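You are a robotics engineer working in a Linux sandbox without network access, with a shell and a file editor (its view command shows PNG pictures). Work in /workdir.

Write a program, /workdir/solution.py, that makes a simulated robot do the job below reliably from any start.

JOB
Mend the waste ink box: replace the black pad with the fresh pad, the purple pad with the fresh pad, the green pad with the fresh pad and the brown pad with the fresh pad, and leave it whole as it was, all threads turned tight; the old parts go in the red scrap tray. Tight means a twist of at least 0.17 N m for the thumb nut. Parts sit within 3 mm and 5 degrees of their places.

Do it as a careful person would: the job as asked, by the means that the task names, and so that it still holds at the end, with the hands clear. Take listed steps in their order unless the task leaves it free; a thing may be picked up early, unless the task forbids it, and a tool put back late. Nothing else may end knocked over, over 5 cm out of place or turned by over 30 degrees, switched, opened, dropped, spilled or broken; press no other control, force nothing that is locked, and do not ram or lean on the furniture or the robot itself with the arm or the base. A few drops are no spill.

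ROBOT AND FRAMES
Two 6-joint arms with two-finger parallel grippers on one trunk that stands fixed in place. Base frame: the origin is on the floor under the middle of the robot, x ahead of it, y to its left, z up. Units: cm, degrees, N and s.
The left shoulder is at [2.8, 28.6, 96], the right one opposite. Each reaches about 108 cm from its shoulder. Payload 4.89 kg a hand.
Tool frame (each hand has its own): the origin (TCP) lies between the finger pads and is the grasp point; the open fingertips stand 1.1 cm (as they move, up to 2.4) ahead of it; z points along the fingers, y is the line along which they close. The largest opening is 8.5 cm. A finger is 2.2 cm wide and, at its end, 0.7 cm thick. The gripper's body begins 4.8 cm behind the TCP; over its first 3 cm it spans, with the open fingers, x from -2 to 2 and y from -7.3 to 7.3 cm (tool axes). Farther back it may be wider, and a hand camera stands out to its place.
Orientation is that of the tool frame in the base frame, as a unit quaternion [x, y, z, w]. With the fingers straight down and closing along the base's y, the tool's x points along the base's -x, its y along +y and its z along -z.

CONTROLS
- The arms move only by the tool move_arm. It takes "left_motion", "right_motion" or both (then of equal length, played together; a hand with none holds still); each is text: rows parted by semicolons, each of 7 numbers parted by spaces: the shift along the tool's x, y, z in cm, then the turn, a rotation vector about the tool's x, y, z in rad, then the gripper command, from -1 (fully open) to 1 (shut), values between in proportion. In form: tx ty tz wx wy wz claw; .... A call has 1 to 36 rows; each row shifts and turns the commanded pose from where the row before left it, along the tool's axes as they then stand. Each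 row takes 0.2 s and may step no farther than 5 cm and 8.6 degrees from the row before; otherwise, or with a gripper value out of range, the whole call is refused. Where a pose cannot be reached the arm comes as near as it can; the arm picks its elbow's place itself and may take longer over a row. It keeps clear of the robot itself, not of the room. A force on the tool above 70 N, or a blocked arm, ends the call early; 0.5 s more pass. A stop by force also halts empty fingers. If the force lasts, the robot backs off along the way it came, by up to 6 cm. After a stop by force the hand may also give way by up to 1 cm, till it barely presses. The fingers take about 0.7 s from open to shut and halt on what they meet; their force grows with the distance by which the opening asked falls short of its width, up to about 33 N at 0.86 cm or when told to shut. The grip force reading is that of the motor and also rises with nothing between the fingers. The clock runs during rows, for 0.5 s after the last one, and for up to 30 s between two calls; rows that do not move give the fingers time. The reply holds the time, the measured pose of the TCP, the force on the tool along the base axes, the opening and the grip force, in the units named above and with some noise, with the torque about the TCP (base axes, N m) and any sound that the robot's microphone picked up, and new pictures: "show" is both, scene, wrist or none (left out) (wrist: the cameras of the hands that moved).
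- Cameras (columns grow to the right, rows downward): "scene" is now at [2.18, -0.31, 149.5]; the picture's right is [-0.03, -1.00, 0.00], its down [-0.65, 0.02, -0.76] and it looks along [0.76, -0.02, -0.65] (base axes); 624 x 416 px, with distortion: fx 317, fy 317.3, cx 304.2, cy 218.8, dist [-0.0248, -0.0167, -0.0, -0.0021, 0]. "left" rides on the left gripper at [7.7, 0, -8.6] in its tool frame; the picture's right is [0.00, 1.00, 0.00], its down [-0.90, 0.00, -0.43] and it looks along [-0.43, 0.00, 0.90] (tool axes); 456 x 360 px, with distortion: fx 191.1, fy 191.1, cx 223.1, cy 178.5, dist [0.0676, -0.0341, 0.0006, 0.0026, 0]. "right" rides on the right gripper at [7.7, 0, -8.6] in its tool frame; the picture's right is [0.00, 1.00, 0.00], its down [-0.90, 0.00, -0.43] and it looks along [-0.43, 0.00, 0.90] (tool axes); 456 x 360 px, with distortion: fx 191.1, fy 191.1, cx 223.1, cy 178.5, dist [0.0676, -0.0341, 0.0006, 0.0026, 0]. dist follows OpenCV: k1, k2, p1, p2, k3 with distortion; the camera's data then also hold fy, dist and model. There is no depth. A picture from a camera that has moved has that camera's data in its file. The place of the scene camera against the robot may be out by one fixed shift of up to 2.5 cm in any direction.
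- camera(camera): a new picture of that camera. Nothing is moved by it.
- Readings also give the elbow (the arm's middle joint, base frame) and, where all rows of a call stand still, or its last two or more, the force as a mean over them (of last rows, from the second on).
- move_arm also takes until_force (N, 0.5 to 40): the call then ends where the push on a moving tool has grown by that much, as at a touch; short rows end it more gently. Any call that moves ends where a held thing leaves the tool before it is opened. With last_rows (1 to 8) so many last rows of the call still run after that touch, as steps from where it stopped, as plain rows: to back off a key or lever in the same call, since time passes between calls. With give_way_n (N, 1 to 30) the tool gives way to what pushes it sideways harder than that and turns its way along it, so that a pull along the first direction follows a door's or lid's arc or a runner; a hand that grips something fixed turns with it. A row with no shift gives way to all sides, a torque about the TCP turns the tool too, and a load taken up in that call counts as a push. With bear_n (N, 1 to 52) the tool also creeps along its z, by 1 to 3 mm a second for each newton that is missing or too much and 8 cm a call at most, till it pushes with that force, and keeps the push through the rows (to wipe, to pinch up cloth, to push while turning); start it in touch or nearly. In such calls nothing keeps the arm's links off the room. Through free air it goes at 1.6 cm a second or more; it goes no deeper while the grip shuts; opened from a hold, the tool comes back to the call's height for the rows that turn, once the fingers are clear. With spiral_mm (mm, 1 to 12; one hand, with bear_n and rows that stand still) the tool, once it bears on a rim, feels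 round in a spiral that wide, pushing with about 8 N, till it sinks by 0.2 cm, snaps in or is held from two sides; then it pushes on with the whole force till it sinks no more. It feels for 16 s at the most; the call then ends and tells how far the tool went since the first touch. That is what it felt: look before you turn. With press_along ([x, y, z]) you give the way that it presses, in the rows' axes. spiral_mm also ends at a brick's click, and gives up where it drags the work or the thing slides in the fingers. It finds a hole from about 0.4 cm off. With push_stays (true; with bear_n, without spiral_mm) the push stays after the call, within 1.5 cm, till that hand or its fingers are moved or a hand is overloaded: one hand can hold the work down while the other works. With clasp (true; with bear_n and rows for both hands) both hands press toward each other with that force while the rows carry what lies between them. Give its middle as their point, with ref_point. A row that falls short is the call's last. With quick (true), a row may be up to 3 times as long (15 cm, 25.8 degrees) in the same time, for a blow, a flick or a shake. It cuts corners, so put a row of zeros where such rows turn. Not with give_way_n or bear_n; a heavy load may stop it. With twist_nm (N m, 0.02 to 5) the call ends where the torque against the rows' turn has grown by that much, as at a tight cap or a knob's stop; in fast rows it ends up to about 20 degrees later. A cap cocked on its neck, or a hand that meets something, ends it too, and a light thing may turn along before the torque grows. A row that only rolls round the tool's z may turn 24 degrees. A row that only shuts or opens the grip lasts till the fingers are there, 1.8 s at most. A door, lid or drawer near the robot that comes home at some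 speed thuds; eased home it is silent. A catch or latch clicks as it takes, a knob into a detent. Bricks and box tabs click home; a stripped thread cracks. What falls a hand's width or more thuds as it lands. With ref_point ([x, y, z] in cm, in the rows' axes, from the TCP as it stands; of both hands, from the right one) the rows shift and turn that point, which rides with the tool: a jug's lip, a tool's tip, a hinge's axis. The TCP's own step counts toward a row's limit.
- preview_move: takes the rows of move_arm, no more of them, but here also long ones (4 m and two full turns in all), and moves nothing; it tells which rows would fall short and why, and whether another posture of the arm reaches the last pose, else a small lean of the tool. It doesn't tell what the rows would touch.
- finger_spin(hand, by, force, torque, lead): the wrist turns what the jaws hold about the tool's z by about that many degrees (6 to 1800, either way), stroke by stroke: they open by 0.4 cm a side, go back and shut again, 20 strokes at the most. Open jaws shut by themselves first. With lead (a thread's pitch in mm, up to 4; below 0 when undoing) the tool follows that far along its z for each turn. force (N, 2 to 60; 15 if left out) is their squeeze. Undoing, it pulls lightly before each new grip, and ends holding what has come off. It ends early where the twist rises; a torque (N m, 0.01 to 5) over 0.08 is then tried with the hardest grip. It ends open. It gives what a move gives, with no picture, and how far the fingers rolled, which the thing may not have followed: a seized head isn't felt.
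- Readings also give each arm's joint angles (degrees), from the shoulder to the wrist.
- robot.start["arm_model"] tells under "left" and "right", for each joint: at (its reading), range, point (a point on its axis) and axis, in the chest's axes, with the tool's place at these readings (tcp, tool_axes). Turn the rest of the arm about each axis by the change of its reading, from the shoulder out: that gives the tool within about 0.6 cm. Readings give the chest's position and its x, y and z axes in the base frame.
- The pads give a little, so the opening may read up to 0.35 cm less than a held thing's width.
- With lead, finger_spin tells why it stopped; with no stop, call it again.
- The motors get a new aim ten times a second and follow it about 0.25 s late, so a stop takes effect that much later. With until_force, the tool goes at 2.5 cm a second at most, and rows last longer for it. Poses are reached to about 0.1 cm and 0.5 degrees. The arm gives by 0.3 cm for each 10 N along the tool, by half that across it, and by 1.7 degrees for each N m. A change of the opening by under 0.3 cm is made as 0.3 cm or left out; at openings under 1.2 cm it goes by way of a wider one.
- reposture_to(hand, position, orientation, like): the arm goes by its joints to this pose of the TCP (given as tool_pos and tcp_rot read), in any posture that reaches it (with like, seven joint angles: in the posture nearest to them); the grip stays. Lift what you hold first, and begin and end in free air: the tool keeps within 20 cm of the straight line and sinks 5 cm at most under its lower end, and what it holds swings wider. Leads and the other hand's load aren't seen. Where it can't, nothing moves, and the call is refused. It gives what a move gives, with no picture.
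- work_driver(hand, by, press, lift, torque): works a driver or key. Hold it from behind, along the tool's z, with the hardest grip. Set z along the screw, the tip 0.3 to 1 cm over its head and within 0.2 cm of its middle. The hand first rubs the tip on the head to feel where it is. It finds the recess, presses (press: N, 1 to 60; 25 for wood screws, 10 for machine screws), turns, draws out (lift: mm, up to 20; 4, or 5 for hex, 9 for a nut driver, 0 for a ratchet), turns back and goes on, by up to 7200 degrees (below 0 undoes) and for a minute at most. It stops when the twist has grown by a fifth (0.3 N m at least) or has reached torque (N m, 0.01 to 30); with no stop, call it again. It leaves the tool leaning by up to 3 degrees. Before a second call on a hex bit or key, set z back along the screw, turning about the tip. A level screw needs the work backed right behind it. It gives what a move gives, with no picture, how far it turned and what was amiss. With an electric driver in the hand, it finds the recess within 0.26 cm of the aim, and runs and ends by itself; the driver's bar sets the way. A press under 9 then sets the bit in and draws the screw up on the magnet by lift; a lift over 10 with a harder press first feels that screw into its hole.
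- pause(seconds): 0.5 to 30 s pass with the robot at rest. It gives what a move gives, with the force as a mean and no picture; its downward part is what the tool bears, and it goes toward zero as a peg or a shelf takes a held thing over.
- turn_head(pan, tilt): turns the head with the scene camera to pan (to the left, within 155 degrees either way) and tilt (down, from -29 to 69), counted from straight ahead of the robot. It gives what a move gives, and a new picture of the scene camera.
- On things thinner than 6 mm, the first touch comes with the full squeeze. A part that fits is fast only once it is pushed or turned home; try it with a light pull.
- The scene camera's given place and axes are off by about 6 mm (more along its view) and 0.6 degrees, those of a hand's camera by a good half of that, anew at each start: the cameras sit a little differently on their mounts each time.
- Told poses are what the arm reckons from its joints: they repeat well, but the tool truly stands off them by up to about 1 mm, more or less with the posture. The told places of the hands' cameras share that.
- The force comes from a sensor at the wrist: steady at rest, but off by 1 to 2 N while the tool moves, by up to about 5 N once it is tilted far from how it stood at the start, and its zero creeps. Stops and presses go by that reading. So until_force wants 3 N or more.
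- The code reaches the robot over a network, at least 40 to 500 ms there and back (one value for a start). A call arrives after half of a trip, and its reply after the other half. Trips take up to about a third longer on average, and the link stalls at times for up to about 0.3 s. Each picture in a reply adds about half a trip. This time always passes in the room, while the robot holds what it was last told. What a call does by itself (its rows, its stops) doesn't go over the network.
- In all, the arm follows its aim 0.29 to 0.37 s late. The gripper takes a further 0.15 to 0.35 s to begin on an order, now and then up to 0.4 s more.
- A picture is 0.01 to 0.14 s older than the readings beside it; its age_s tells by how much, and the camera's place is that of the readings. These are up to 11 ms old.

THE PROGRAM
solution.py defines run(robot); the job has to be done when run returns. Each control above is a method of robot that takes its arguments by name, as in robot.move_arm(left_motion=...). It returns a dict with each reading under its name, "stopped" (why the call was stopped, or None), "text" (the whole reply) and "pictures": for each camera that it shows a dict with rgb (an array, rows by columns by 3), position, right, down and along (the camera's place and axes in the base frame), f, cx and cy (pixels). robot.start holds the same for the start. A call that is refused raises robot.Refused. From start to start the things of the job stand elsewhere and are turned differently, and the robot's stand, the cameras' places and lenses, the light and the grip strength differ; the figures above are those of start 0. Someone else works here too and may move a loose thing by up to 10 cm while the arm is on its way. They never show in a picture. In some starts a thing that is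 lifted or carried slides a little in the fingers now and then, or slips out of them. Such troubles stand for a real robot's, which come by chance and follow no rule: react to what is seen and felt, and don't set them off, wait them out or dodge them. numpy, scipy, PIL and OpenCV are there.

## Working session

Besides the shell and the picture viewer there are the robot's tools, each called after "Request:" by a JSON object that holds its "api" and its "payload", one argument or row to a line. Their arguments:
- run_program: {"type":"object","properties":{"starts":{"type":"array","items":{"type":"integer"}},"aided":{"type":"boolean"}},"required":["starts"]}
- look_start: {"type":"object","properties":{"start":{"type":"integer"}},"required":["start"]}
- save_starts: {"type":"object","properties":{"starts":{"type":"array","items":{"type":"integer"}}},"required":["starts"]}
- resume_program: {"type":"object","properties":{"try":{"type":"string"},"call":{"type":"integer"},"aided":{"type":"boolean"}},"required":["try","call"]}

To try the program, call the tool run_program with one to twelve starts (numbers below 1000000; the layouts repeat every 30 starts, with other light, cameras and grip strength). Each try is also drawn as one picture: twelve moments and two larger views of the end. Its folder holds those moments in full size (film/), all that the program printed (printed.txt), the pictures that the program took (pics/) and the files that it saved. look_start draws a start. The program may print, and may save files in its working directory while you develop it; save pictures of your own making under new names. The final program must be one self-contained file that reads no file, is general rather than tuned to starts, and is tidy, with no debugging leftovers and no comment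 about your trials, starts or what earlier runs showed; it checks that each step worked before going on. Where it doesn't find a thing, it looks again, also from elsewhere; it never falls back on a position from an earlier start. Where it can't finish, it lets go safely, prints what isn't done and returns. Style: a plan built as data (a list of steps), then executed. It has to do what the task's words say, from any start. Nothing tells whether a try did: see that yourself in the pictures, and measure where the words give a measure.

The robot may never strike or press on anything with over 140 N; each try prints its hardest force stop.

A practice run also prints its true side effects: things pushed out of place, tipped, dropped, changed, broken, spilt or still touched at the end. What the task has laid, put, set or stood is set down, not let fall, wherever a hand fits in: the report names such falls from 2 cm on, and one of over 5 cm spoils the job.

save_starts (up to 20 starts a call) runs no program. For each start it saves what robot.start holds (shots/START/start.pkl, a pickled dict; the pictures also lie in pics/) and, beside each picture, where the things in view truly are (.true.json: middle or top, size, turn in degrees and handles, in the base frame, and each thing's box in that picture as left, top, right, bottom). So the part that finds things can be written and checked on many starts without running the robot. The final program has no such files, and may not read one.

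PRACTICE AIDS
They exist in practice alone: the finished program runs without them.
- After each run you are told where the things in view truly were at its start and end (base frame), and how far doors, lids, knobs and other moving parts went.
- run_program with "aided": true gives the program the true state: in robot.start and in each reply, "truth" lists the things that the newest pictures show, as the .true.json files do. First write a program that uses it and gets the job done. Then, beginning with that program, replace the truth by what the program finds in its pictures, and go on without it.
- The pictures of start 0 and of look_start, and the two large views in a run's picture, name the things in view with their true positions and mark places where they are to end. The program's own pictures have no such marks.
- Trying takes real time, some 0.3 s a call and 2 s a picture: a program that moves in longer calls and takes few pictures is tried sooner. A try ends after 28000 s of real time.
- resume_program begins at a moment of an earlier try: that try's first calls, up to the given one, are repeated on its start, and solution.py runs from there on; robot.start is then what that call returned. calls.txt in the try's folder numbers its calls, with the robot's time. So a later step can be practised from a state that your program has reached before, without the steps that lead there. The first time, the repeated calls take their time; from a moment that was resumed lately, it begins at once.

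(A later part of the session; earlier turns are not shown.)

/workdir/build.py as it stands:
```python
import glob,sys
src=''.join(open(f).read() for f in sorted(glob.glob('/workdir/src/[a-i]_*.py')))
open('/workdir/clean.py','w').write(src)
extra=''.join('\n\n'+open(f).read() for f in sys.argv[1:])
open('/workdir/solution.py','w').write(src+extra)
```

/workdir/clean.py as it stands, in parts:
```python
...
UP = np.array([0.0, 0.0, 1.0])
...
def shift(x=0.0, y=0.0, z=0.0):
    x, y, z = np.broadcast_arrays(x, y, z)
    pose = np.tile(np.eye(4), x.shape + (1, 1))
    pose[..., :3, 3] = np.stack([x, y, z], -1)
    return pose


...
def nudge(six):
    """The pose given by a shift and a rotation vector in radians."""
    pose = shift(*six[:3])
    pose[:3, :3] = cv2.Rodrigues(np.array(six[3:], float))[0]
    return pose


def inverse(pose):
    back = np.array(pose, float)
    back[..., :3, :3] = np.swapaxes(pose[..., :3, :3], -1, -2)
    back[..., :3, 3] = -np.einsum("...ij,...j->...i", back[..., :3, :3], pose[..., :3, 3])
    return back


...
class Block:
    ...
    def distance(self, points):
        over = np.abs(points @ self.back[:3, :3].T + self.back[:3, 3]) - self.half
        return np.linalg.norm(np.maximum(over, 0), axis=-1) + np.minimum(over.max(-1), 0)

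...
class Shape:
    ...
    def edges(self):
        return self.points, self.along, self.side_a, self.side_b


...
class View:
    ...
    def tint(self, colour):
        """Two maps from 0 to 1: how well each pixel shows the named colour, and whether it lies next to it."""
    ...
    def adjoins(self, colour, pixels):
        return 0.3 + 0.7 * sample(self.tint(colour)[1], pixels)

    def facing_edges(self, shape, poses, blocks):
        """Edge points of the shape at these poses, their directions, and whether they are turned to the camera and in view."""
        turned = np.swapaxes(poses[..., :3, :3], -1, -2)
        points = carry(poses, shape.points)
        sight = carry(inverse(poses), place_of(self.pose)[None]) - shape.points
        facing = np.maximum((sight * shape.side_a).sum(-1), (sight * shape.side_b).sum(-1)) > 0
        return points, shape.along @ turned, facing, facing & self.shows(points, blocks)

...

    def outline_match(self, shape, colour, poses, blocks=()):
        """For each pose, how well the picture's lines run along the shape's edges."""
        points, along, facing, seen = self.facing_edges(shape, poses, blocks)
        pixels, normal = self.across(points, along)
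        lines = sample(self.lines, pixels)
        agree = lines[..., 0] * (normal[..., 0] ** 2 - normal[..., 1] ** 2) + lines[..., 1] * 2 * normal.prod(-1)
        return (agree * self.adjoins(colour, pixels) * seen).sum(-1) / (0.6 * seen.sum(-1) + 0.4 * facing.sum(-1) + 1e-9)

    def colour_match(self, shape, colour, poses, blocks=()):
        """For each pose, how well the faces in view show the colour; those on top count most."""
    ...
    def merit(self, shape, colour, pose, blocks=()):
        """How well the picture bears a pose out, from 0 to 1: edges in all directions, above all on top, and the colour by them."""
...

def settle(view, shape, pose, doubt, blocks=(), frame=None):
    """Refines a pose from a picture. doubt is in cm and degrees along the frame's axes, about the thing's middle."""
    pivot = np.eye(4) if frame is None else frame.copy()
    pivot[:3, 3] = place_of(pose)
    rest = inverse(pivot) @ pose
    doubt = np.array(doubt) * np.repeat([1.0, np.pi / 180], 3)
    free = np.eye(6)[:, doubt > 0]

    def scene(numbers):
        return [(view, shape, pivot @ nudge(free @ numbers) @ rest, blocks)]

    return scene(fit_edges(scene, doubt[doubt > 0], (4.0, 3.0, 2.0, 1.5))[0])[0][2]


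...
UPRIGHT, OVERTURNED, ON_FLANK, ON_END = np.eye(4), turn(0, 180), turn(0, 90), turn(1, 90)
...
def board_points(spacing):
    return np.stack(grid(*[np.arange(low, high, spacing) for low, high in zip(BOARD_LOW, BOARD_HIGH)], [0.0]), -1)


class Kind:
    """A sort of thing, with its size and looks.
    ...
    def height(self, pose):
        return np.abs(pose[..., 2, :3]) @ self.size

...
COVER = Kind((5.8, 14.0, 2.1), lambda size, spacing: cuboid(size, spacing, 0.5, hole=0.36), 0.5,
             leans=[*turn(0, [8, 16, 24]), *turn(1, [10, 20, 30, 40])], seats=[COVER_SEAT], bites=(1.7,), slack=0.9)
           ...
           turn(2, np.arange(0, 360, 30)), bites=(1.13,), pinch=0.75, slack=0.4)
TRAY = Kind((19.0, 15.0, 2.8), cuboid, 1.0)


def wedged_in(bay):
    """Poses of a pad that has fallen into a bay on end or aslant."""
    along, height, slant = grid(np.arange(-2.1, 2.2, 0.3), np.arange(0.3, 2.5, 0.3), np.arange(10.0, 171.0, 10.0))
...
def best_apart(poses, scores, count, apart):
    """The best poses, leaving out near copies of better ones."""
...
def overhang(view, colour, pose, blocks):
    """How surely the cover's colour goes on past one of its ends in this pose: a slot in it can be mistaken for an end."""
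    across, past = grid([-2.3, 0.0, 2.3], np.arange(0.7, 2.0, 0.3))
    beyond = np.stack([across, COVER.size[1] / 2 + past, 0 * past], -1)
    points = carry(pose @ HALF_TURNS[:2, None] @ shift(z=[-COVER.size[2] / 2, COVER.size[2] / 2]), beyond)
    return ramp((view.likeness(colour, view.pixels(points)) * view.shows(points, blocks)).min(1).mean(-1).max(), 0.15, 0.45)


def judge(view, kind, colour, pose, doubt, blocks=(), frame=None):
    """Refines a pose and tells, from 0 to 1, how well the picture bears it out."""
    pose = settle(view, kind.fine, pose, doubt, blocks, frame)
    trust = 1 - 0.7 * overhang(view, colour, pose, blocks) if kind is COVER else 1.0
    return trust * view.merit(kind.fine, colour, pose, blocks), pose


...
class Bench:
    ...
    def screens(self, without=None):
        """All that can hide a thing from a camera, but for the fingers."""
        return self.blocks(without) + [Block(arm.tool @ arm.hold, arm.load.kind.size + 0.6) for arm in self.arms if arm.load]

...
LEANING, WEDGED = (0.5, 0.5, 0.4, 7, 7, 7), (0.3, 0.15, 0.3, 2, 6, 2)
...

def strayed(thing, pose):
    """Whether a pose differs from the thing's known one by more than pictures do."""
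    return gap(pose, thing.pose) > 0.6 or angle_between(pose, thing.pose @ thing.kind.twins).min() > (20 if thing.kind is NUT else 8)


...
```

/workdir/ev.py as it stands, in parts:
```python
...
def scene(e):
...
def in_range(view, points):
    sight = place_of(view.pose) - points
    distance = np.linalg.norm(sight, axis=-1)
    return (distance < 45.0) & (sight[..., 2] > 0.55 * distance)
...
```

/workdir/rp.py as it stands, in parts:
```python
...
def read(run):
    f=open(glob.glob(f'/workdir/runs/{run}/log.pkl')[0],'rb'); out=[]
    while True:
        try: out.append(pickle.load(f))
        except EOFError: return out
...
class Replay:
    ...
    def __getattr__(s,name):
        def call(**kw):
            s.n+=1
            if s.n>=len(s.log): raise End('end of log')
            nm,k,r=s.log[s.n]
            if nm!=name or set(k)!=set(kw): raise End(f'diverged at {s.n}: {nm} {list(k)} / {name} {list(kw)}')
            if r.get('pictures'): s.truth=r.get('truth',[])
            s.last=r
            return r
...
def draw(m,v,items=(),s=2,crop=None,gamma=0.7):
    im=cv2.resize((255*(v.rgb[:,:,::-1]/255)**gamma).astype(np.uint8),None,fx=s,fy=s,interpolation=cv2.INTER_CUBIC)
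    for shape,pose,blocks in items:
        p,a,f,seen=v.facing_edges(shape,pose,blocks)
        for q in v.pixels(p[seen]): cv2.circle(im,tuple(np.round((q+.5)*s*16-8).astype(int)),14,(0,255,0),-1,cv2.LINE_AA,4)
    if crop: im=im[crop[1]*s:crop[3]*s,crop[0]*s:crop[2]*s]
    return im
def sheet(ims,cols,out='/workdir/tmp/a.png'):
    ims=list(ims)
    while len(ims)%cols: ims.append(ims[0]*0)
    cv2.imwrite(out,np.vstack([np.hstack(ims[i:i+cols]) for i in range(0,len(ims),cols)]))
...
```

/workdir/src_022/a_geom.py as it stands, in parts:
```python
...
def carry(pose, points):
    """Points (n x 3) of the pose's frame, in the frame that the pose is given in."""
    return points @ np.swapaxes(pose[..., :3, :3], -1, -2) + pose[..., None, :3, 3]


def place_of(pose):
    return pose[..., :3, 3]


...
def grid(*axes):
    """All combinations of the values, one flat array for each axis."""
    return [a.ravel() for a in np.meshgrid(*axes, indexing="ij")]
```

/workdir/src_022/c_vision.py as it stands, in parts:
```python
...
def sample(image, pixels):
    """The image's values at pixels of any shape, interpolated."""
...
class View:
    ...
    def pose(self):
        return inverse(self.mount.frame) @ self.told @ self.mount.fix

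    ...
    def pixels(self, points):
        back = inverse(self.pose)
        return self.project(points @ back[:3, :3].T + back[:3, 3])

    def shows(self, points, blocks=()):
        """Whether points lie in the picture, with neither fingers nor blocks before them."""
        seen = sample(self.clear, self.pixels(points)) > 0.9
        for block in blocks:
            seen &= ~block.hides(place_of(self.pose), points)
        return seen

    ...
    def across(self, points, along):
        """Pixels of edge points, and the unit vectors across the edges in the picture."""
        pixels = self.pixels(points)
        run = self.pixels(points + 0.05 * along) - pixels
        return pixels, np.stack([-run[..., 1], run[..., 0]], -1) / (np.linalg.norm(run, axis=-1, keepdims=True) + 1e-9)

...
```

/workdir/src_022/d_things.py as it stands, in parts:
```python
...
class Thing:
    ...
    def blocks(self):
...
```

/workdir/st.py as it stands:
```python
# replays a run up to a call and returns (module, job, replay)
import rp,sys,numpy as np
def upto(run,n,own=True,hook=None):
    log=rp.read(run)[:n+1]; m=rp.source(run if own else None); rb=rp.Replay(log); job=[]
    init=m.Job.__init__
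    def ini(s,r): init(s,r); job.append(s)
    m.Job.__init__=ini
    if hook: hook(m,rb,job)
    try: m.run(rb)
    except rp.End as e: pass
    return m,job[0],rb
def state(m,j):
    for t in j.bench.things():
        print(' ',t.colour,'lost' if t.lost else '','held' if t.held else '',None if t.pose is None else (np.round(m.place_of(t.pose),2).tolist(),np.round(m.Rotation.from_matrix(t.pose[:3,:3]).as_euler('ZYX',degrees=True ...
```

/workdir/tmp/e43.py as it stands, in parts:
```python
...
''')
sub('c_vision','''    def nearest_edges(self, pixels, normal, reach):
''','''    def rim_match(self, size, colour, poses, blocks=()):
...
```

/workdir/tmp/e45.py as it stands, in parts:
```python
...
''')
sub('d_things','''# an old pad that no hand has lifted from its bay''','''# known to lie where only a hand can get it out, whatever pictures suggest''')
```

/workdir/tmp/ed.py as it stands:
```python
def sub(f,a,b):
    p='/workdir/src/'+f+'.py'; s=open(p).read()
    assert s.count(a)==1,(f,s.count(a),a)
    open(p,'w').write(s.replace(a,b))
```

```bash
cd /workdir && export OMP_NUM_THREADS=1 OPENBLAS_NUM_THREADS=1 && python3 - <<'E'
import rp,numpy as np,cv2
log=rp.read('021_start55')
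def crop(n,s=3,w=150,h=120,c=None):
    p=list(log[n][2]['pictures'].values())[0]; im=np.asarray(p['rgb']).astype(np.float32)
    m=(np.log((im[...,2]+6)/(im[...,0]+6))>0.45).astype(np.uint8)
    k,lab,st,ce=cv2.connectedComponentsWithStats(cv2.dilate(m,np.ones((5,5))))
    i=1+st[1:,4].argmax(); x,y=ce[i].astype(int); x=np.clip(x-w//2,0,456-w); y=np.clip(y-h//2,0,360-h)
    o=cv2.resize((255*(im[y:y+h,x:x+w,::-1]/255)**.6).astype(np.uint8),None,fx=s,fy=s,interpolation=cv2.INTER_CUBIC); cv2.putText(o,str(n),(3,16),0,.6,(0,255,255),1); return o
rp.sheet([crop(n,2,200,160) for n in (9,11,94,104,106,222)],3)
E
```

```text
(no output)
```

View /workdir/tmp/a.png

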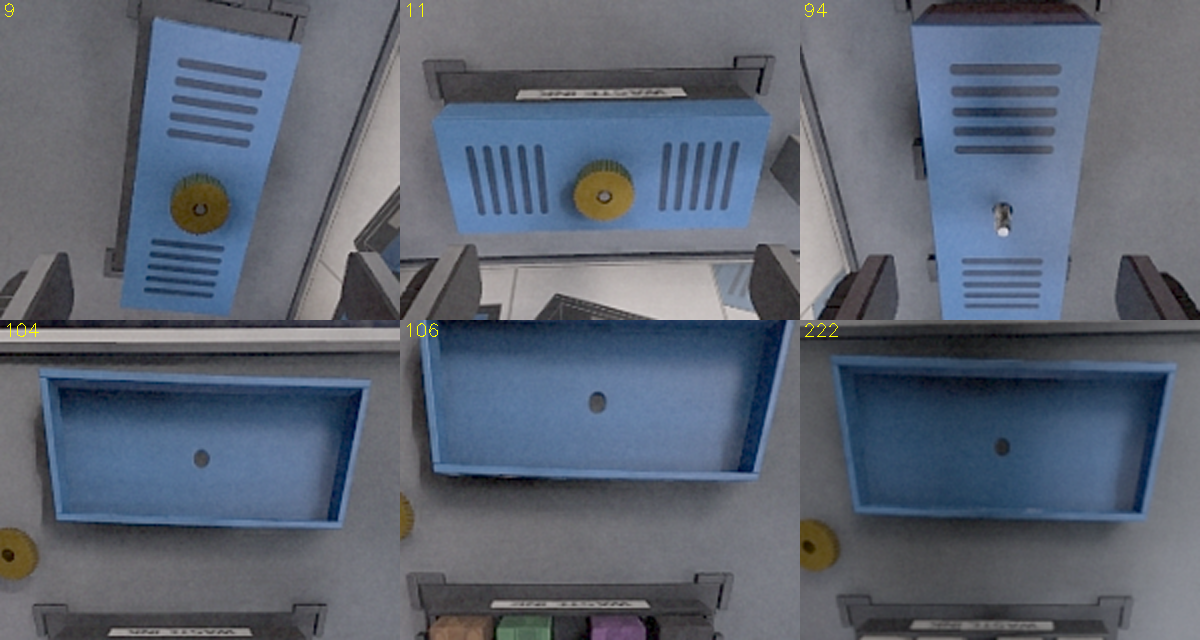

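```bash
cd /workdir && head -3 runs/022_start60/calls.txt | cut -c1-300; for f in runs/0{10,13,14,15,16,17,18,19,22}_*/calls.txt; do grep -n -i -B3 'left the\|held thing\|slipped' $f 2>/dev/null | cut -c1-170 | sed "s|^|${f:5:11} |"; done | head -60; cat ev.py | head -40; cat ds2.py
```

```text
1 2.1 s move_arm
2 4.1 s move_arm
3 4.2 s camera
import sys,pickle,glob,numpy as np
from clean import *
KIND={'blue':COVER,'yellow':NUT,'red':TRAY}
def scene(e):
    mt=Mount(); mt.frame,mt.fix=e['frame'],e['fix']
    v=View(e['pic'],mt,e['tool'],e['width']); v.balance(board_points(1.5))
    B=Bench([]); things=[]; load=None
    for c,p,yaw,tilt,size in e['truth']:
        t=Thing(c,KIND.get(c,PAD),c,inverse(mt.frame)@shift(*p)@turn(2,yaw+90),lost=False); t.tilt=tilt; things.append(t)
    if e['load']:
        P=e['tool']@e['hold']; c=[t for t in things if t.colour==e['load']]
        load=min(c,key=lambda t:gap(t.pose,P)); load.held=True
    B.things=lambda: things
    extra=[Block(P,load.kind.size+0.6)] if load else []
    return v,B,things,load,extra
def in_range(view, points):
    sight = place_of(view.pose) - points
    distance = np.linalg.norm(sight, axis=-1)
    return (distance < 45.0) & (sight[..., 2] > 0.55 * distance)
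def search(v,B,t,extra):
    floor=B.surface(0.5 if t.kind is TRAY else 0.3); floor=floor[in_range(v,floor)]; bl=B.blocks()+extra
    s=sightings(v,t.kind,t.colour,resting_poses(v,t.kind,t.colour,floor,t.kind.rests,np.arange(0,180,9.),bl),(0.5,0.5,0.1,0,0,6),bl)
    s=sorted([(m-0.15*(p[2,3]-t.kind.height(p)/2>1.0),p) for m,p in s],key=lambda x:-x[0])
    if t.kind is TRAY: return s if t.lost else []
    return [x for x in s if room(carry(x[1],t.kind.skin*0.6)[None],[b for o in B.lying() for b in o.blocks()]+extra+FITTINGS[:1])[0]>-0.3]
def one(e):
    v,B,things,load,extra=scene(e); out=[]; done=set()
    for t in things:
        if t.held or t.tilt>3: continue
        bl=B.blocks(t)+extra
        _,_,f,s=v.facing_edges(t.kind.coarse,t.pose,bl); share=s.sum()/f.sum()
        if not in_range(v,place_of(t.pose)) or share<0.2: continue
        me,p=judge(v,t.kind,t.colour,t.pose,(0.3,0.3,0.05,0,0,4*(t.kind is not NUT)),bl)
        r=dict(run=e['run'],n=e['n'],c=t.colour,box=t.in_box(),share=share,merit=me,err=gap(p,t.pose),hue=v.colour_match(t.kind.fine,t.colour,t.pose,bl),spill=0)
        if not t.in_box() and t.colour not in done and e['n']%2 and (e['run'][-2:]!='t2' or e['n']<112):
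            done.add(t.colour)
            fs=search(v,B,t,extra) if t.colour in('white','black') else []; r['false']=fs[0][0] if fs else 0; r['fpose']=fs[0][1] if fs else None
            t.lost=True; s=search(v,B,t,extra); t.lost=False
            r['found']=(s[0][0],gap(s[0][1],t.pose)) if s else (0,99)
        out.append(r)
# pictures of a run with the truth, with the calibration taken from a replay of the run's beginning
import rp,sys,pickle,numpy as np
from st import upto
NAMES={'fresh pad':'white','box cover':'blue','thumb nut':'yellow','scrap tray':'red',**{c+' pad':c for c in('black','purple','green','brown')}}
def go(run):
    def hook(m,rb,job):
        def stop(s): raise rp.End()
        m.Job.find_all=stop
        m.PLAN[3]=m.PLAN[3]._replace(action=stop)
    m,j,rb=upto(run,200,hook=hook); log=rp.read(run); out=[]
    for n in range(rb.n+1,len(log)):
        r=log[n][2]
        for side,p in r.get('pictures',{}).items():
            arm=[a for a in j.arms if a.side==side][0]; arm.readings.update(r)
            out.append(dict(run=run,n=n,pic=p,frame=arm.frame,fix=arm.fix,tool=arm.tool,width=arm.reading('width'),load=None,loaded=arm.reading('grasp_force')>2,hold=None,
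                truth=[(NAMES[t['name']],t['centre'],t['yaw'],t['tilt'],t['size']) for t in r['truth'] if t['name'] in NAMES]))
    pickle.dump(out[:90],open(f'/workdir/tmp/ds_{run}.pkl','wb')); print(run,len(out),np.round(j.arms[0].frame[:3,3],2),np.round(j.arms[1].frame[:3,3],2))
from multiprocessing import Pool
if __name__=='__main__': Pool(2).map(go,sys.argv[1:],1)
```

```bash
cd /workdir && export OMP_NUM_THREADS=1 OPENBLAS_NUM_THREADS=1 && python3 - <<'E'
import rp,glob,numpy as np
# natural slips: the calls in which a held thing left the tool
for d in sorted(glob.glob('runs/01[0-9]_*')):
    try: log=rp.read(d[5:])
    except Exception: continue
    for i,(nm,k,r) in enumerate(log):
        if i and r.get('stopped') and ('held' in r['stopped'] or 'slip' in r['stopped'] or 'left the' in r['stopped']):
            h='left' if 'left_motion' in k else 'right'
            j=i-1
            while j>1 and log[j-1][2][h+'_grasp_force']>2: j-=1
            p0=np.array(log[j][2][h+'_tool_pos']); p=np.array(r[h+'_tool_pos'])
            print(d[5:],i,'calls held',i-j,'t %.1f'%(r['t']-log[j][2]['t']),'w %.1f'%log[i-1][2][h+'_width'],'up %.1f'%(p-p0)[2],'across %.1f'%np.hypot(*(p-p0)[:2]),'rows',len(k[h+'_motion'].split(';')),r['stopped'][:60])
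E
```

```text
010_start16 222 calls held 6 t 16.0 w 4.1 up 0.4 across 21.3 rows 2 stopped in row 2 (right hand): it sank and bears again, or i
010_start16 236 calls held 6 t 14.4 w 5.8 up 3.6 across 10.6 rows 2 stopped in row 2 (right hand): it sank and bears again, or i
010_start16 255 calls held 6 t 16.2 w 5.8 up 2.6 across 9.5 rows 2 stopped in row 2 (right hand): it sank and bears again, or i
010_start7 246 calls held 6 t 12.5 w 4.1 up 0.4 across 9.9 rows 2 stopped in row 2 (left hand): it sank and bears again, or is
013_start12 245 calls held 6 t 14.9 w 2.4 up 5.3 across 11.3 rows 2 stopped in row 2 (left hand): it sank and bears again, or is
013_start6 143 calls held 6 t 14.0 w 4.0 up 0.4 across 7.9 rows 2 stopped in row 2 (right hand): it sank and bears again, or i
013_start6 171 calls held 6 t 15.3 w 4.0 up 0.9 across 18.2 rows 2 stopped in row 2 (left hand): it sank and bears again, or is
013_start6 220 calls held 14 t 47.5 w 4.0 up 1.5 across 14.6 rows 2 stopped in row 2 (right hand): it sank and bears again, or i
013_start6 241 calls held 6 t 12.5 w 4.0 up 0.4 across 10.3 rows 2 stopped in row 2 (right hand): it sank and bears again, or i
013_start9 224 calls held 6 t 18.7 w 4.0 up 0.8 across 32.5 rows 2 stopped in row 2 (left hand): it sank and bears again, or is
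013_start9 225 calls held 7 t 26.7 w 4.0 up 0.7 across 32.8 rows 2 stopped in row 2 (left hand): it sank and bears again, or is
013_start9 483 calls held 3 t 3.8 w 5.8 up 4.7 across 8.0 rows 1 stopped in row 1 (left hand): the held thing left the tool; 
013_start9 675 calls held 2 t 3.3 w 5.8 up 4.7 across 4.1 rows 2 stopped in row 2 (left hand): the held thing left the tool; 
014_start10 155 calls held 6 t 15.6 w 4.0 up 0.4 across 14.6 rows 2 stopped in row 2 (right hand): it sank and bears again, or i
014_start13 181 calls held 6 t 16.2 w 4.0 up 0.4 across 8.8 rows 2 stopped in row 2 (right hand): it sank and bears again, or i
014_start13 223 calls held 6 t 14.0 w 4.0 up 0.4 across 10.0 rows 2 stopped in row 2 (right hand): it sank and bears again, or i
014_start13 237 calls held 6 t 17.7 w 5.8 up 2.6 across 17.7 rows 2 stopped in row 2 (right hand): it sank and bears again, or i
014_start17 129 calls held 6 t 16.7 w 4.0 up 0.4 across 15.4 rows 2 stopped in row 2 (right hand): it sank and bears again, or i
014_start17 183 calls held 6 t 19.3 w 4.0 up 0.4 across 25.2 rows 2 stopped in row 2 (left hand): it sank and bears again, or is
014_start17 212 calls held 6 t 18.1 w 4.0 up 0.4 across 24.9 rows 2 stopped in row 2 (left hand): it sank and bears again, or is
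014_start17 227 calls held 6 t 17.2 w 5.8 up 2.6 across 11.6 rows 2 stopped in row 2 (right hand): it sank and bears again, or i
014_start18 84 calls held 5 t 10.4 w 2.4 up 2.2 across 6.9 rows 19 stopped in row 13 (left hand): the held thing left the tool;
014_start18 152 calls held 6 t 13.4 w 4.1 up 0.4 across 18.4 rows 2 stopped in row 2 (left hand): it sank and bears again, or is
014_start18 181 calls held 6 t 17.5 w 4.1 up 0.4 across 9.2 rows 2 stopped in row 2 (left hand): it sank and bears again, or is
014_start18 234 calls held 6 t 15.8 w 2.4 up 4.6 across 7.4 rows 2 stopped in row 2 (left hand): it sank and bears again, or is
014_start18 374 calls held 1 t 1.7 w 3.8 up 0.3 across 0.0 rows 1 stopped in row 1 (left hand): the held thing left the tool; 
014_start19 155 calls held 6 t 23.2 w 4.0 up 0.4 across 14.6 rows 2 stopped in row 2 (left hand): it sank and bears again, or is
014_start2 150 calls held 1 t 1.3 w 4.0 up 2.8 across 0.0 rows 6 stopped in row 4 (left hand): the held thing left the tool; 
014_start2 186 calls held 1 t 2.2 w 3.8 up 4.5 across 0.0 rows 6 stopped in row 6 (left hand): the held thing left the tool; 
014_start2 240 calls held 6 t 14.4 w 4.0 up 0.2 across 10.0 rows 2 stopped in row 2 (left hand): it sank and bears again, or is
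014_start2 254 calls held 6 t 15.9 w 5.8 up 2.6 across 15.9 rows 2 stopped in row 2 (left hand): it sank and bears again, or is
014_start20 181 calls held 6 t 20.8 w 4.0 up 0.4 across 25.6 rows 2 stopped in row 2 (left hand): it sank and bears again, or is
014_start20 223 calls held 6 t 23.0 w 5.8 up 2.6 across 15.1 rows 2 stopped in row 2 (left hand): it sank and bears again, or is
014_start20 237 calls held 6 t 17.6 w 2.4 up 5.3 across 11.2 rows 2 stopped in row 2 (left hand): it sank and bears again, or is
014_start4 151 calls held 2 t 4.3 w 4.0 up 5.7 across 19.1 rows 11 stopped in row 9 (right hand): the held thing left the tool;
014_start4 218 calls held 6 t 13.4 w 4.0 up 0.4 across 15.2 rows 2 stopped in row 2 (right hand): it sank and bears again, or i
014_start4 232 calls held 6 t 15.7 w 5.8 up 2.6 across 12.0 rows 2 stopped in row 2 (right hand): it sank and bears again, or i
014_start6 210 calls held 6 t 16.0 w 4.0 up 0.6 across 25.6 rows 2 stopped in row 2 (left hand): it sank and bears again, or is
014_start6 225 calls held 6 t 15.7 w 5.8 up 2.6 across 24.8 rows 2 stopped in row 2 (right hand): it sank and bears again, or i
014_start9 211 calls held 6 t 17.4 w 4.0 up 0.8 across 32.6 rows 2 stopped in row 2 (left hand): it sank and bears again, or is
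015_start19 135 calls held 6 t 21.1 w 4.0 up 0.4 across 8.4 rows 2 stopped in row 2 (left hand): it sank and bears again, or is
015_start19 162 calls held 6 t 21.2 w 4.0 up 0.4 across 14.6 rows 2 stopped in row 2 (left hand): it sank and bears again, or is
015_start21 255 calls held 6 t 15.5 w 5.8 up 2.6 across 16.6 rows 2 stopped in row 2 (right hand): it sank and bears again, or i
015_start23 189 calls held 1 t 1.6 w 4.2 up 3.2 across 0.1 rows 7 stopped in row 5 (left hand): the held thing left the tool; 
015_start23 226 calls held 1 t 3.2 w 6.4 up -0.0 across 0.0 rows 1 stopped in row 1 (left hand): the held thing left the tool; 
015_start23 292 calls held 1 t 2.2 w 3.9 up 4.8 across 0.1 rows 6 stopped in row 6 (left hand): the held thing left the tool; 
015_start23 303 calls held 1 t 2.4 w 3.9 up 4.6 across 0.1 rows 6 stopped in row 6 (left hand): the held thing left the tool; 
015_start23 312 calls held 2 t 3.8 w 3.6 up 4.9 across 0.2 rows 25 stopped in row 1 (left hand): the held thing left the tool; 
015_start23 320 calls held 1 t 2.4 w 3.7 up 4.4 across 0.1 rows 6 stopped in row 6 (left hand): the held thing left the tool; 
015_start24 251 calls held 6 t 20.1 w 2.4 up 5.3 across 11.4 rows 2 stopped in row 2 (right hand): it sank and bears again, or i
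015_start25 148 calls held 6 t 15.8 w 4.1 up 0.4 across 18.1 rows 2 stopped in row 2 (right hand): it sank and bears again, or i
015_start26 357 calls held 6 t 17.5 w 5.8 up 2.6 across 17.9 rows 2 stopped in row 2 (right hand): it sank and bears again, or i
015_start26 371 calls held 6 t 14.9 w 2.4 up 4.7 across 11.4 rows 2 stopped in row 2 (right hand): it sank and bears again, or i
015_start26 400 calls held 6 t 13.9 w 2.4 up 4.7 across 7.0 rows 2 stopped in row 2 (right hand): it sank and bears again, or i
015_start27 186 calls held 1 t 2.6 w 3.9 up 4.7 across 0.0 rows 6 stopped in row 6 (left hand): the held thing left the tool; 
015_start27 194 calls held 1 t 1.3 w 3.9 up 2.9 across 0.1 rows 6 stopped in row 4 (left hand): the held thing left the tool; 
015_start27 204 calls held 1 t 2.6 w 3.5 up 4.4 across 0.0 rows 6 stopped in row 6 (left hand): the held thing left the tool; 
015_start27 225 calls held 1 t 2.5 w 6.5 up 0.0 across 0.0 rows 1 stopped in row 1 (left hand): the held thing left the tool; 
015_start28 286 calls held 6 t 16.4 w 5.8 up 2.6 across 13.8 rows 2 stopped in row 2 (left hand): it sank and bears again, or is
015_start28 300 calls held 6 t 16.9 w 2.4 up 5.3 across 11.2 rows 2 stopped in row 2 (left hand): it sank and bears again, or is
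019_start30 159 calls held 6 t 18.2 w 3.5 up 0.5 across 12.6 rows 2 stopped in row 2 (right hand): it sank and bears again, or i
019_start30 228 calls held 6 t 21.1 w 5.8 up 2.6 across 17.7 rows 2 stopped in row 2 (left hand): it sank and bears again, or is
019_start32 186 calls held 6 t 20.6 w 3.5 up 0.4 across 27.9 rows 2 stopped in row 2 (left hand): it sank and bears again, or is
019_start32 241 calls held 6 t 22.8 w 5.8 up 2.5 across 16.3 rows 2 stopped in row 2 (left hand): it sank and bears again, or is
019_start33 236 calls held 6 t 19.4 w 2.4 up 5.3 across 11.2 rows 2 stopped in row 2 (right hand): it sank and bears again, or i
019_start34 131 calls held 6 t 16.1 w 3.4 up 0.4 across 17.6 rows 2 stopped in row 2 (right hand): it sank and bears again, or i
019_start34 224 calls held 6 t 19.5 w 5.8 up 2.6 across 18.5 rows 2 stopped in row 2 (right hand): it sank and bears again, or i
019_start35 157 calls held 6 t 19.5 w 3.5 up 0.4 across 15.6 rows 2 stopped in row 2 (right hand): it sank and bears again, or i
019_start35 226 calls held 6 t 14.6 w 5.8 up 2.6 across 24.9 rows 2 stopped in row 2 (right hand): it sank and bears again, or i
019_start35 240 calls held 6 t 14.8 w 2.4 up 5.3 across 11.2 rows 2 stopped in row 2 (right hand): it sank and bears again, or i
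019_start36 156 calls held 6 t 15.0 w 3.5 up 0.4 across 12.7 rows 2 stopped in row 2 (right hand): it sank and bears again, or i
019_start36 188 calls held 11 t 23.7 w 3.5 up 0.4 across 15.6 rows 2 stopped in row 2 (right hand): it sank and bears again, or i
019_start36 232 calls held 6 t 20.1 w 5.8 up 3.7 across 24.6 rows 2 stopped in row 2 (right hand): it sank and bears again, or i
019_start36 277 calls held 6 t 16.1 w 5.8 up 2.0 across 11.2 rows 2 stopped in row 2 (right hand): it sank and bears again, or i
019_start36 278 calls held 7 t 19.9 w 5.8 up 1.2 across 11.2 rows 2 stopped in row 2 (right hand): it sank and bears again, or i
019_start36 292 calls held 6 t 12.7 w 2.4 up 5.3 across 11.4 rows 2 stopped in row 2 (right hand): it sank and bears again, or i
019_start38 129 calls held 6 t 17.1 w 3.5 up 0.4 across 20.8 rows 2 stopped in row 2 (right hand): it sank and bears again, or i
019_start38 156 calls held 6 t 15.2 w 3.5 up 0.4 across 12.0 rows 2 stopped in row 2 (right hand): it sank and bears again, or i
019_start38 184 calls held 6 t 20.3 w 3.5 up 0.4 across 29.3 rows 2 stopped in row 2 (left hand): it sank and bears again, or is
019_start38 213 calls held 6 t 15.5 w 3.5 up 0.4 across 25.2 rows 2 stopped in row 2 (left hand): it sank and bears again, or is
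019_start38 228 calls held 6 t 14.4 w 5.8 up 3.2 across 9.7 rows 2 stopped in row 2 (right hand): it sank and bears again, or i
019_start38 229 calls held 7 t 19.4 w 5.8 up 2.6 across 9.7 rows 2 stopped in row 2 (right hand): it sank and bears again, or i
019_start40 221 calls held 6 t 14.0 w 5.8 up 3.5 across 18.4 rows 2 stopped in row 2 (right hand): it sank and bears again, or i
019_start40 222 calls held 7 t 19.0 w 5.8 up 2.6 across 18.6 rows 2 stopped in row 2 (right hand): it sank and bears again, or i
```

```bash
cd /workdir && export OMP_NUM_THREADS=1 OPENBLAS_NUM_THREADS=1 && python3 ds2.py 021_start55 && cat > ev13.py <<'E'
import glob,pickle,numpy as np
from ev import *
from multiprocessing import Pool
spots=np.stack(grid([-1.2,0,1.2],np.outer([-1,1],np.arange(2.6,6.0,0.19)).ravel(),[1.05]),-1)
def go(f):
    out=[]
    for e in pickle.load(open(f,'rb')):
        v,B,things,load,extra=scene(e)
        for t in things:
            if t.colour!='blue' or 3<t.tilt<177 or not in_range(v,place_of(t.pose)): continue
            bl=B.blocks(t)+extra; P=carry(t.pose,spots); seen=v.shows(P,bl)
            if seen.mean()<0.3: continue
            px,nm=v.across(P,np.tile(t.pose[:3,0],(len(P),1))); L=sample(v.lines,px)
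            a=L[:,0]*(nm[:,0]**2-nm[:,1]**2)+L[:,1]*2*nm.prod(-1)
            s=place_of(v.pose)-place_of(t.pose)
            pitch=np.abs(((v.pixels(P+0.75*t.pose[:3,1])-px)*nm).sum(-1))
            out.append((e['run'],e['n'],t.tilt,np.linalg.norm(s),np.median(pitch[seen]),seen.mean(),a[seen].mean(),e['loaded']))
    return out
if __name__=='__main__':
    R=sum(Pool(2).map(go,sorted(glob.glob('tmp/ds_019*.pkl')+glob.glob('tmp/ds_015*.pkl')+glob.glob('tmp/ds_021*.pkl'))),[])
    for inv in (0,1):
        for lo,hi in ((0,3),(3,4),(4,5),(5,7),(7,10),(10,99)):
            x=[r for r in R if (r[2]>90)==inv and lo<=r[4]<hi]
            if x: print('inv' if inv else 'up',lo,hi,len(x),np.round(np.percentile([r[6] for r in x],[0,1,10,50,100]),2))
    print([(r[0],r[1],round(r[4],1),round(r[5],2),round(float(r[6]),2),r[7]) for r in R if r[2]<90 and r[4]>4.5 and r[6]<0.3][:15])
E
time python3 ev13.py
```

```text
021_start55 39 [86.62 -2.99 74.57] [86.62 -3.02 74.57]
up 0 3 2 [0.47 0.47 0.48 0.54 0.6 ]
up 3 4 19 [0.15 0.16 0.18 0.48 0.85]
up 4 5 69 [0.45 0.47 0.64 0.8  0.88]
up 5 7 187 [0.62 0.63 0.67 0.82 0.92]
up 7 10 324 [0.57 0.6  0.68 0.78 0.93]
up 10 99 86 [0.43 0.45 0.62 0.72 0.86]
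inv 5 7 3 [-0.39 -0.38 -0.32 -0.06 -0.06]
inv 7 10 19 [-0.31 -0.29 -0.14 -0.03  0.02]
[]
real	0m10.406s
user	0m18.483s
sys	0m0.731s
```

```bash
cd /workdir && export OMP_NUM_THREADS=1 OPENBLAS_NUM_THREADS=1 && sed -e 's/out\[:90\]/out/' -e 's/tmp\/ds_/tmp\/dl_/' ds2.py > ds3.py && python3 ds3.py 021_start46 021_start49 021_start53 021_start54 && for s in 46 49 53 54; do grep -o '\[drop[^]]*\]' runs/021_start$s/printed.txt | tr '\n' ' '; echo; done; python3 - <<'E'
import pickle,numpy as np
for s,c in ((46,'yellow'),(49,'blue'),(53,'blue'),(54,'yellow')):
    D=pickle.load(open(f'/workdir/tmp/dl_021_start{s}.pkl','rb'))
    print(s,[(e['n'],[t[3] for t in e['truth'] if t[0]==c][:1],round(float(e['tool'][2,3]))) for e in D[-50:]][::2])
E
```

```text
021_start49 80 [81.61  2.03 74.54] [81.57  2.1  74.54]
021_start53 40 [86.68  1.93 74.53] [86.71  2.07 74.53]
021_start46 138 [ 86.65 -12.98  74.52] [ 86.74 -13.    74.52]
021_start54 104 [86.66 -8.21 74.53] [86.67 -7.92 74.53]
[drop yellow [0, -1, 8] 
[drop yellow [-3, -4, 8] [drop green [0, -6, 8] [drop blue [-1, 2, 8] 
[drop yellow [-7, -8, 8] [drop blue [-8, 15, 8] [drop white [-1, 13, 8] 
[drop yellow [0, -4, 8] [drop yellow [0, -6, 7] [drop yellow [0, -9, 7] 
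46 [(377, [137], 14), (381, [137], 15), (385, [137], 15), (389, [137], 15), (393, [137], 15), (397, [137], 15), (401, [137], 15), (405, [137], 14), (409, [137], 15), (413, [137], 15), (417, [137], 9), (421, [137], 15), (425, [137], 15), (429, [137], 15), (433, [137], 14), (437, [137], 21), (441, [137], 21), (445, [137], 9), (449, [137], 21), (453, [137], 21), (457, [137], 21), (461, [137], 9), (465, [137], 15), (469, [137], 15), (473, [137], 15)]
49 [(200, [0], 9), (211, [0], 9), (219, [0], 10), (226, [0], 9), (236, [36], 14), (240, [36], 21), (244, [36], 21), (248, [36], 21), (252, [36], 15), (256, [36], 15), (260, [36], 15), (264, [36], 14), (268, [36], 15), (272, [36], 15), (276, [36], 15), (280, [36], 21), (284, [36], 21), (288, [36], 21), (292, [36], 14), (296, [36], 15), (300, [36], 15), (304, [36], 15), (308, [36], 15), (312, [36], 15), (316, [36], 15)]
53 [(29, [0], 21), (33, [0], 20), (92, [0], 9), (102, [44], 14), (106, [44], 9), (117, [44], 9), (128, [44], 14), (136, [44], 10), (143, [44], 10), (154, [44], 10), (162, [44], 11), (170, [44], 9), (181, [44], 9), (190, [44], 9), (197, [44], 9), (208, [44], 9), (217, [44], 11), (224, [44], 14), (228, [44], 14), (232, [44], 14)]
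54 [(275, [43], 14), (279, [43], 15), (283, [43], 15), (287, [43], 15), (291, [43], 15), (295, [43], 15), (299, [43], 15), (303, [43], 14), (307, [43], 21), (311, [43], 21), (315, [43], 21), (319, [43], 15), (323, [43], 15), (327, [43], 15), (331, [43], 9), (335, [43], 15), (339, [43], 15), (343, [43], 15), (347, [43], 14), (351, [43], 21), (355, [43], 21), (359, [43], 21), (363, [43], 15), (367, [43], 15), (371, [43], 15)]
```

```bash
cd /workdir && cat tmp/ed.py - > tmp/e46.py <<'E'
sub('c_vision','''    def outline_match(self, shape, colour, poses, blocks=()):
        """For each pose, how well the picture's lines run along the shape's edges."""
        points, along, facing, seen = self.facing_edges(shape, poses, blocks)
        pixels, normal = self.across(points, along)
        lines = sample(self.lines, pixels)
        agree = lines[..., 0] * (normal[..., 0] ** 2 - normal[..., 1] ** 2) + lines[..., 1] * 2 * normal.prod(-1)
        return (agree * self.adjoins(colour, pixels) * seen).sum(-1) / (0.6 * seen.sum(-1) + 0.4 * facing.sum(-1) + 1e-9)
''','''    def lined(self, pixels, normal):
        """From -1 to 1: whether the picture's lines at these pixels run square to the normals."""
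        lines = sample(self.lines, pixels)
        return lines[..., 0] * (normal[..., 0] ** 2 - normal[..., 1] ** 2) + lines[..., 1] * 2 * normal.prod(-1)

    def outline_match(self, shape, colour, poses, blocks=()):
        """For each pose, how well the picture's lines run along the shape's edges."""
        points, along, facing, seen = self.facing_edges(shape, poses, blocks)
        pixels, normal = self.across(points, along)
        agree = self.lined(pixels, normal) * self.adjoins(colour, pixels)
        return (agree * seen).sum(-1) / (0.6 * seen.sum(-1) + 0.4 * facing.sum(-1) + 1e-9)
''')
sub('d_things','''ends in this pose: a slot in it can be mistaken for an end."""''','''ends in this pose: a stripe on it can be mistaken for an end."""''')
sub('d_things','''def judge(view, kind, colour, pose, doubt, blocks=(), frame=None):
    """Refines a pose and tells, from 0 to 1, how well the picture bears it out."""
    pose = settle(view, kind.fine, pose, doubt, blocks, frame)
    trust = 1 - 0.7 * overhang(view, colour, pose, blocks) if kind is COVER else 1.0
    return trust * view.merit(kind.fine, colour, pose, blocks), pose
''','''def right_side_out(view, pose, blocks):
    """The cover's pose, turned over if the picture shows stripes on its hollow side, or none on its top."""
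    sight = carry(inverse(pose), place_of(view.pose)[None])[0]
    facing = pose if sight[2] > 0 else pose @ OVERTURNED
    points = carry(facing, STRIPED)
    pixels, normal = view.across(points, facing[:3, 0])
    pitch = np.abs(((view.pixels(points + STRIPE_PITCH * facing[:3, 1]) - pixels) * normal).sum(-1))
    seen = view.shows(points, blocks) & (pitch > 4.0)
    if seen.mean() < 0.3 or abs(sight[2]) < 0.4 * np.linalg.norm(sight):
        return pose
    return facing if view.lined(pixels, normal)[seen].mean() > 0.2 else facing @ OVERTURNED


def appraise(view, kind, colour, pose, blocks=()):
    """Tells, from 0 to 1, how well the picture bears a pose out."""
    trust = 1 - 0.7 * overhang(view, colour, pose, blocks) if kind is COVER else 1.0
    return trust * view.merit(kind.fine, colour, pose, blocks)


def judge(view, kind, colour, pose, doubt, blocks=(), frame=None):
    """Refines a pose. Returns its merit and itself."""
    pose = settle([view], kind.fine, pose, doubt, blocks, frame)
    pose = right_side_out(view, pose, blocks) if kind is COVER else pose
    return appraise(view, kind, colour, pose, blocks), pose
''')
sub('d_things','''TRAY = Kind((19.0, 15.0, 2.8), cuboid, 1.0)
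''','''TRAY = Kind((19.0, 15.0, 2.8), cuboid, 1.0)

STRIPE_PITCH = 0.75
STRIPED = np.stack(grid([-1.2, 0.0, 1.2], np.outer([-1, 1], np.arange(2.6, 6.0, STRIPE_PITCH / 4)).ravel(), [COVER.size[2] / 2]), -1)
''')
sub('c_vision','''def settle(view, shape, pose, doubt, blocks=(), frame=None):
    """Refines a pose from a picture.''','''def settle(views, shape, pose, doubt, blocks=(), frame=None):
    """Refines a pose from pictures.''')
sub('c_vision','''        return [(view, shape, pivot @ nudge(free @ numbers) @ rest, blocks)]''','''        return [(view, shape, pivot @ nudge(free @ numbers) @ rest, blocks) for view in views]''')
sub('g_watch','''def strayed(thing, pose):''','''def likeliest_spot(bench, views, thing):
    """The point over the board around which the pictures agree in showing a thing's colour; None if there is none."""
    points = np.concatenate([board_points(0.7) + UP * height for height in np.arange(0.7, 7.5, 0.7)])
    seen = np.array([view.shows(points, bench.screens(thing)) & in_range(view, points) for view in views])
    shown = np.array([sample(view.tint(thing.colour)[1], view.pixels(points)) for view in views])
    votes = (shown * seen).sum(0) / (seen.sum(0) + 0.5)
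    points, votes = points[votes > 0.7], votes[votes > 0.7]
    if not len(points):
        return None
    near = np.linalg.norm(points[:, None] - points, axis=-1) < thing.kind.size.max() * 0.7
    return points[near[(near @ votes).argmax()]].mean(0)


def free_sighting(bench, views, thing, spot):
    """How a thing lies near a spot, at whatever height and slant, from several pictures. Returns (merit, pose)."""
    kind, colour, dice = thing.kind, thing.colour, np.random.default_rng(0)
    blocks = [block for block in bench.screens(thing) if block.distance(spot) < kind.size.max() and block.high[2] > 1.0]
    best = shift(*spot)[None]
    for spread in np.geomspace(1.0, 0.03, 10):
        poses = np.repeat(best, 2400 // len(best), 0)
        poses[:, :3, 3] += dice.normal(0, spread * (0.6 + kind.size.max() / 10), (len(poses), 3))
        poses[:, :3, :3] = poses[:, :3, :3] @ Rotation.from_rotvec(dice.normal(0, spread ** 1.3 * 1.5, (len(poses), 3))).as_matrix()
        poses = np.concatenate([best, poses[poses[:, 2, 3] > kind.height(poses) / 2 - 0.6]])
        scores = sum(view.colour_match(kind.coarse, colour, poses, blocks) + view.outline_match(kind.coarse, colour, poses, blocks) for view in views)
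        best = np.array(best_apart(poses, scores, 12, 0.8))
    found = []
    for pose in np.concatenate([best[:4], best[:4] @ OVERTURNED]):
        pose = settle(views, kind.fine, pose, LEANING, blocks)
        found.append((np.mean([appraise(view, kind, colour, pose, blocks) for view in views]), pose))
    return max(found, key=lambda sighting: sighting[0])


def strayed(thing, pose):''')
E
python3 tmp/e46.py && python3 build.py && grep -n 'settle(' clean.py
```

```text
446:def settle(views, shape, pose, doubt, blocks=(), frame=None):
636:    pose = settle([view], kind.fine, pose, doubt, blocks, frame)
1195:        pose = settle(views, kind.fine, pose, LEANING, blocks)
```

```bash
cd /workdir && export OMP_NUM_THREADS=1 OPENBLAS_NUM_THREADS=1 && cat > ev14.py <<'E'
import pickle,time,sys,numpy as np,rp,clean,cv2
from ev import *
from clean import *
from multiprocessing import Pool
CASES=[(46,'yellow',433,447),(46,'yellow',403,418),(49,'blue',236,250),(49,'blue',250,263),(53,'blue',102,145),(54,'yellow',303,318),(54,'yellow',318,332)]
def go(case):
    s,c,lo,hi=case
    D=[e for e in pickle.load(open(f'/workdir/tmp/dl_021_start{s}.pkl','rb')) if lo<=e['n']<=hi and not e['loaded']]
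    S=[scene(e) for e in D]; views=[x[0] for x in S]
    v,B,things,_,_=max((x for x in S if any(t.colour==c for t in x[2])),key=lambda x:len(x[2]))
    t=[t for t in things if t.colour==c][0]; t.lost=True
    t0=time.time(); spot=likeliest_spot(B,views,t); t1=time.time()
    if spot is None: return case,'no spot',None
    vs=sorted([v for v in views if v.shows(spot[None])[0] and in_range(v,spot)],key=lambda v:np.linalg.norm(place_of(v.pose)-spot))[:3]
    m,p=free_sighting(B,vs,t,spot); t2=time.time()
    ims=[]
    for v in vs:
        x,y=v.pixels(place_of(p)).astype(int); h=60 if c=='blue' else 20; s_=240//(2*h); x=np.clip(x,h,456-h); y=np.clip(y,h,360-h)
        ims.append(rp.draw(clean,v,[(t.kind.fine,p,B.blocks(t))],s_,(x-h,y-h,x+h,y+h)))
    while len(ims)<3: ims.append(ims[0]*0)
    return case,'spot err %.1f; merit %.2f err %s tilt %.0f / %s; dist %s; %.1f %.1f s'%(np.linalg.norm(spot-place_of(t.pose)),m,np.round(place_of(p)-place_of(t.pose),2),np.degrees(np.arccos(p[2,2])),t.tilt,[round(np.linalg.norm(place_of(v.pose)-spot)) for v in vs],t1-t0,t2-t1),ims
if __name__=='__main__':
    ims=[]
    for c,s,i in Pool(2).imap(go,CASES): print(c,s); ims+=i or []
    rp.sheet(ims,6)
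E
time python3 ev14.py
```

```text
(46, 'yellow', 433, 447) spot err 0.4; merit 0.70 err [-0.12  0.03  0.22] tilt 137 / 137; dist [14, 20, 20]; 0.7 3.9 s
(46, 'yellow', 403, 418) spot err 0.5; merit 0.75 err [-0.18  0.13  0.29] tilt 137 / 137; dist [14, 14, 20]; 0.7 3.7 s
(49, 'blue', 236, 250) spot err 0.6; merit 0.85 err [-0.06  0.03 -0.04] tilt 34 / 36; dist [19, 19, 27]; 0.8 9.8 s
(49, 'blue', 250, 263) spot err 0.6; merit 0.75 err [-0.05  0.03 -0.04] tilt 35 / 36; dist [19, 21, 22]; 0.7 9.7 s
(53, 'blue', 102, 145) spot err 0.6; merit 0.67 err [-0.01 -0.04 -0.04] tilt 137 / 44; dist [16, 16, 19]; 1.0 7.0 s
(54, 'yellow', 303, 318) spot err 1.2; merit 0.31 err [-0.02 -0.31 -0.  ] tilt 27 / 43; dist [22, 22, 28]; 0.7 2.4 s
(54, 'yellow', 318, 332) spot err 0.6; merit 0.31 err [-0.08 -0.19  0.06] tilt 42 / 43; dist [19, 22, 24]; 0.7 2.3 s
real	0m23.885s
user	0m43.012s
sys	0m2.185s
```

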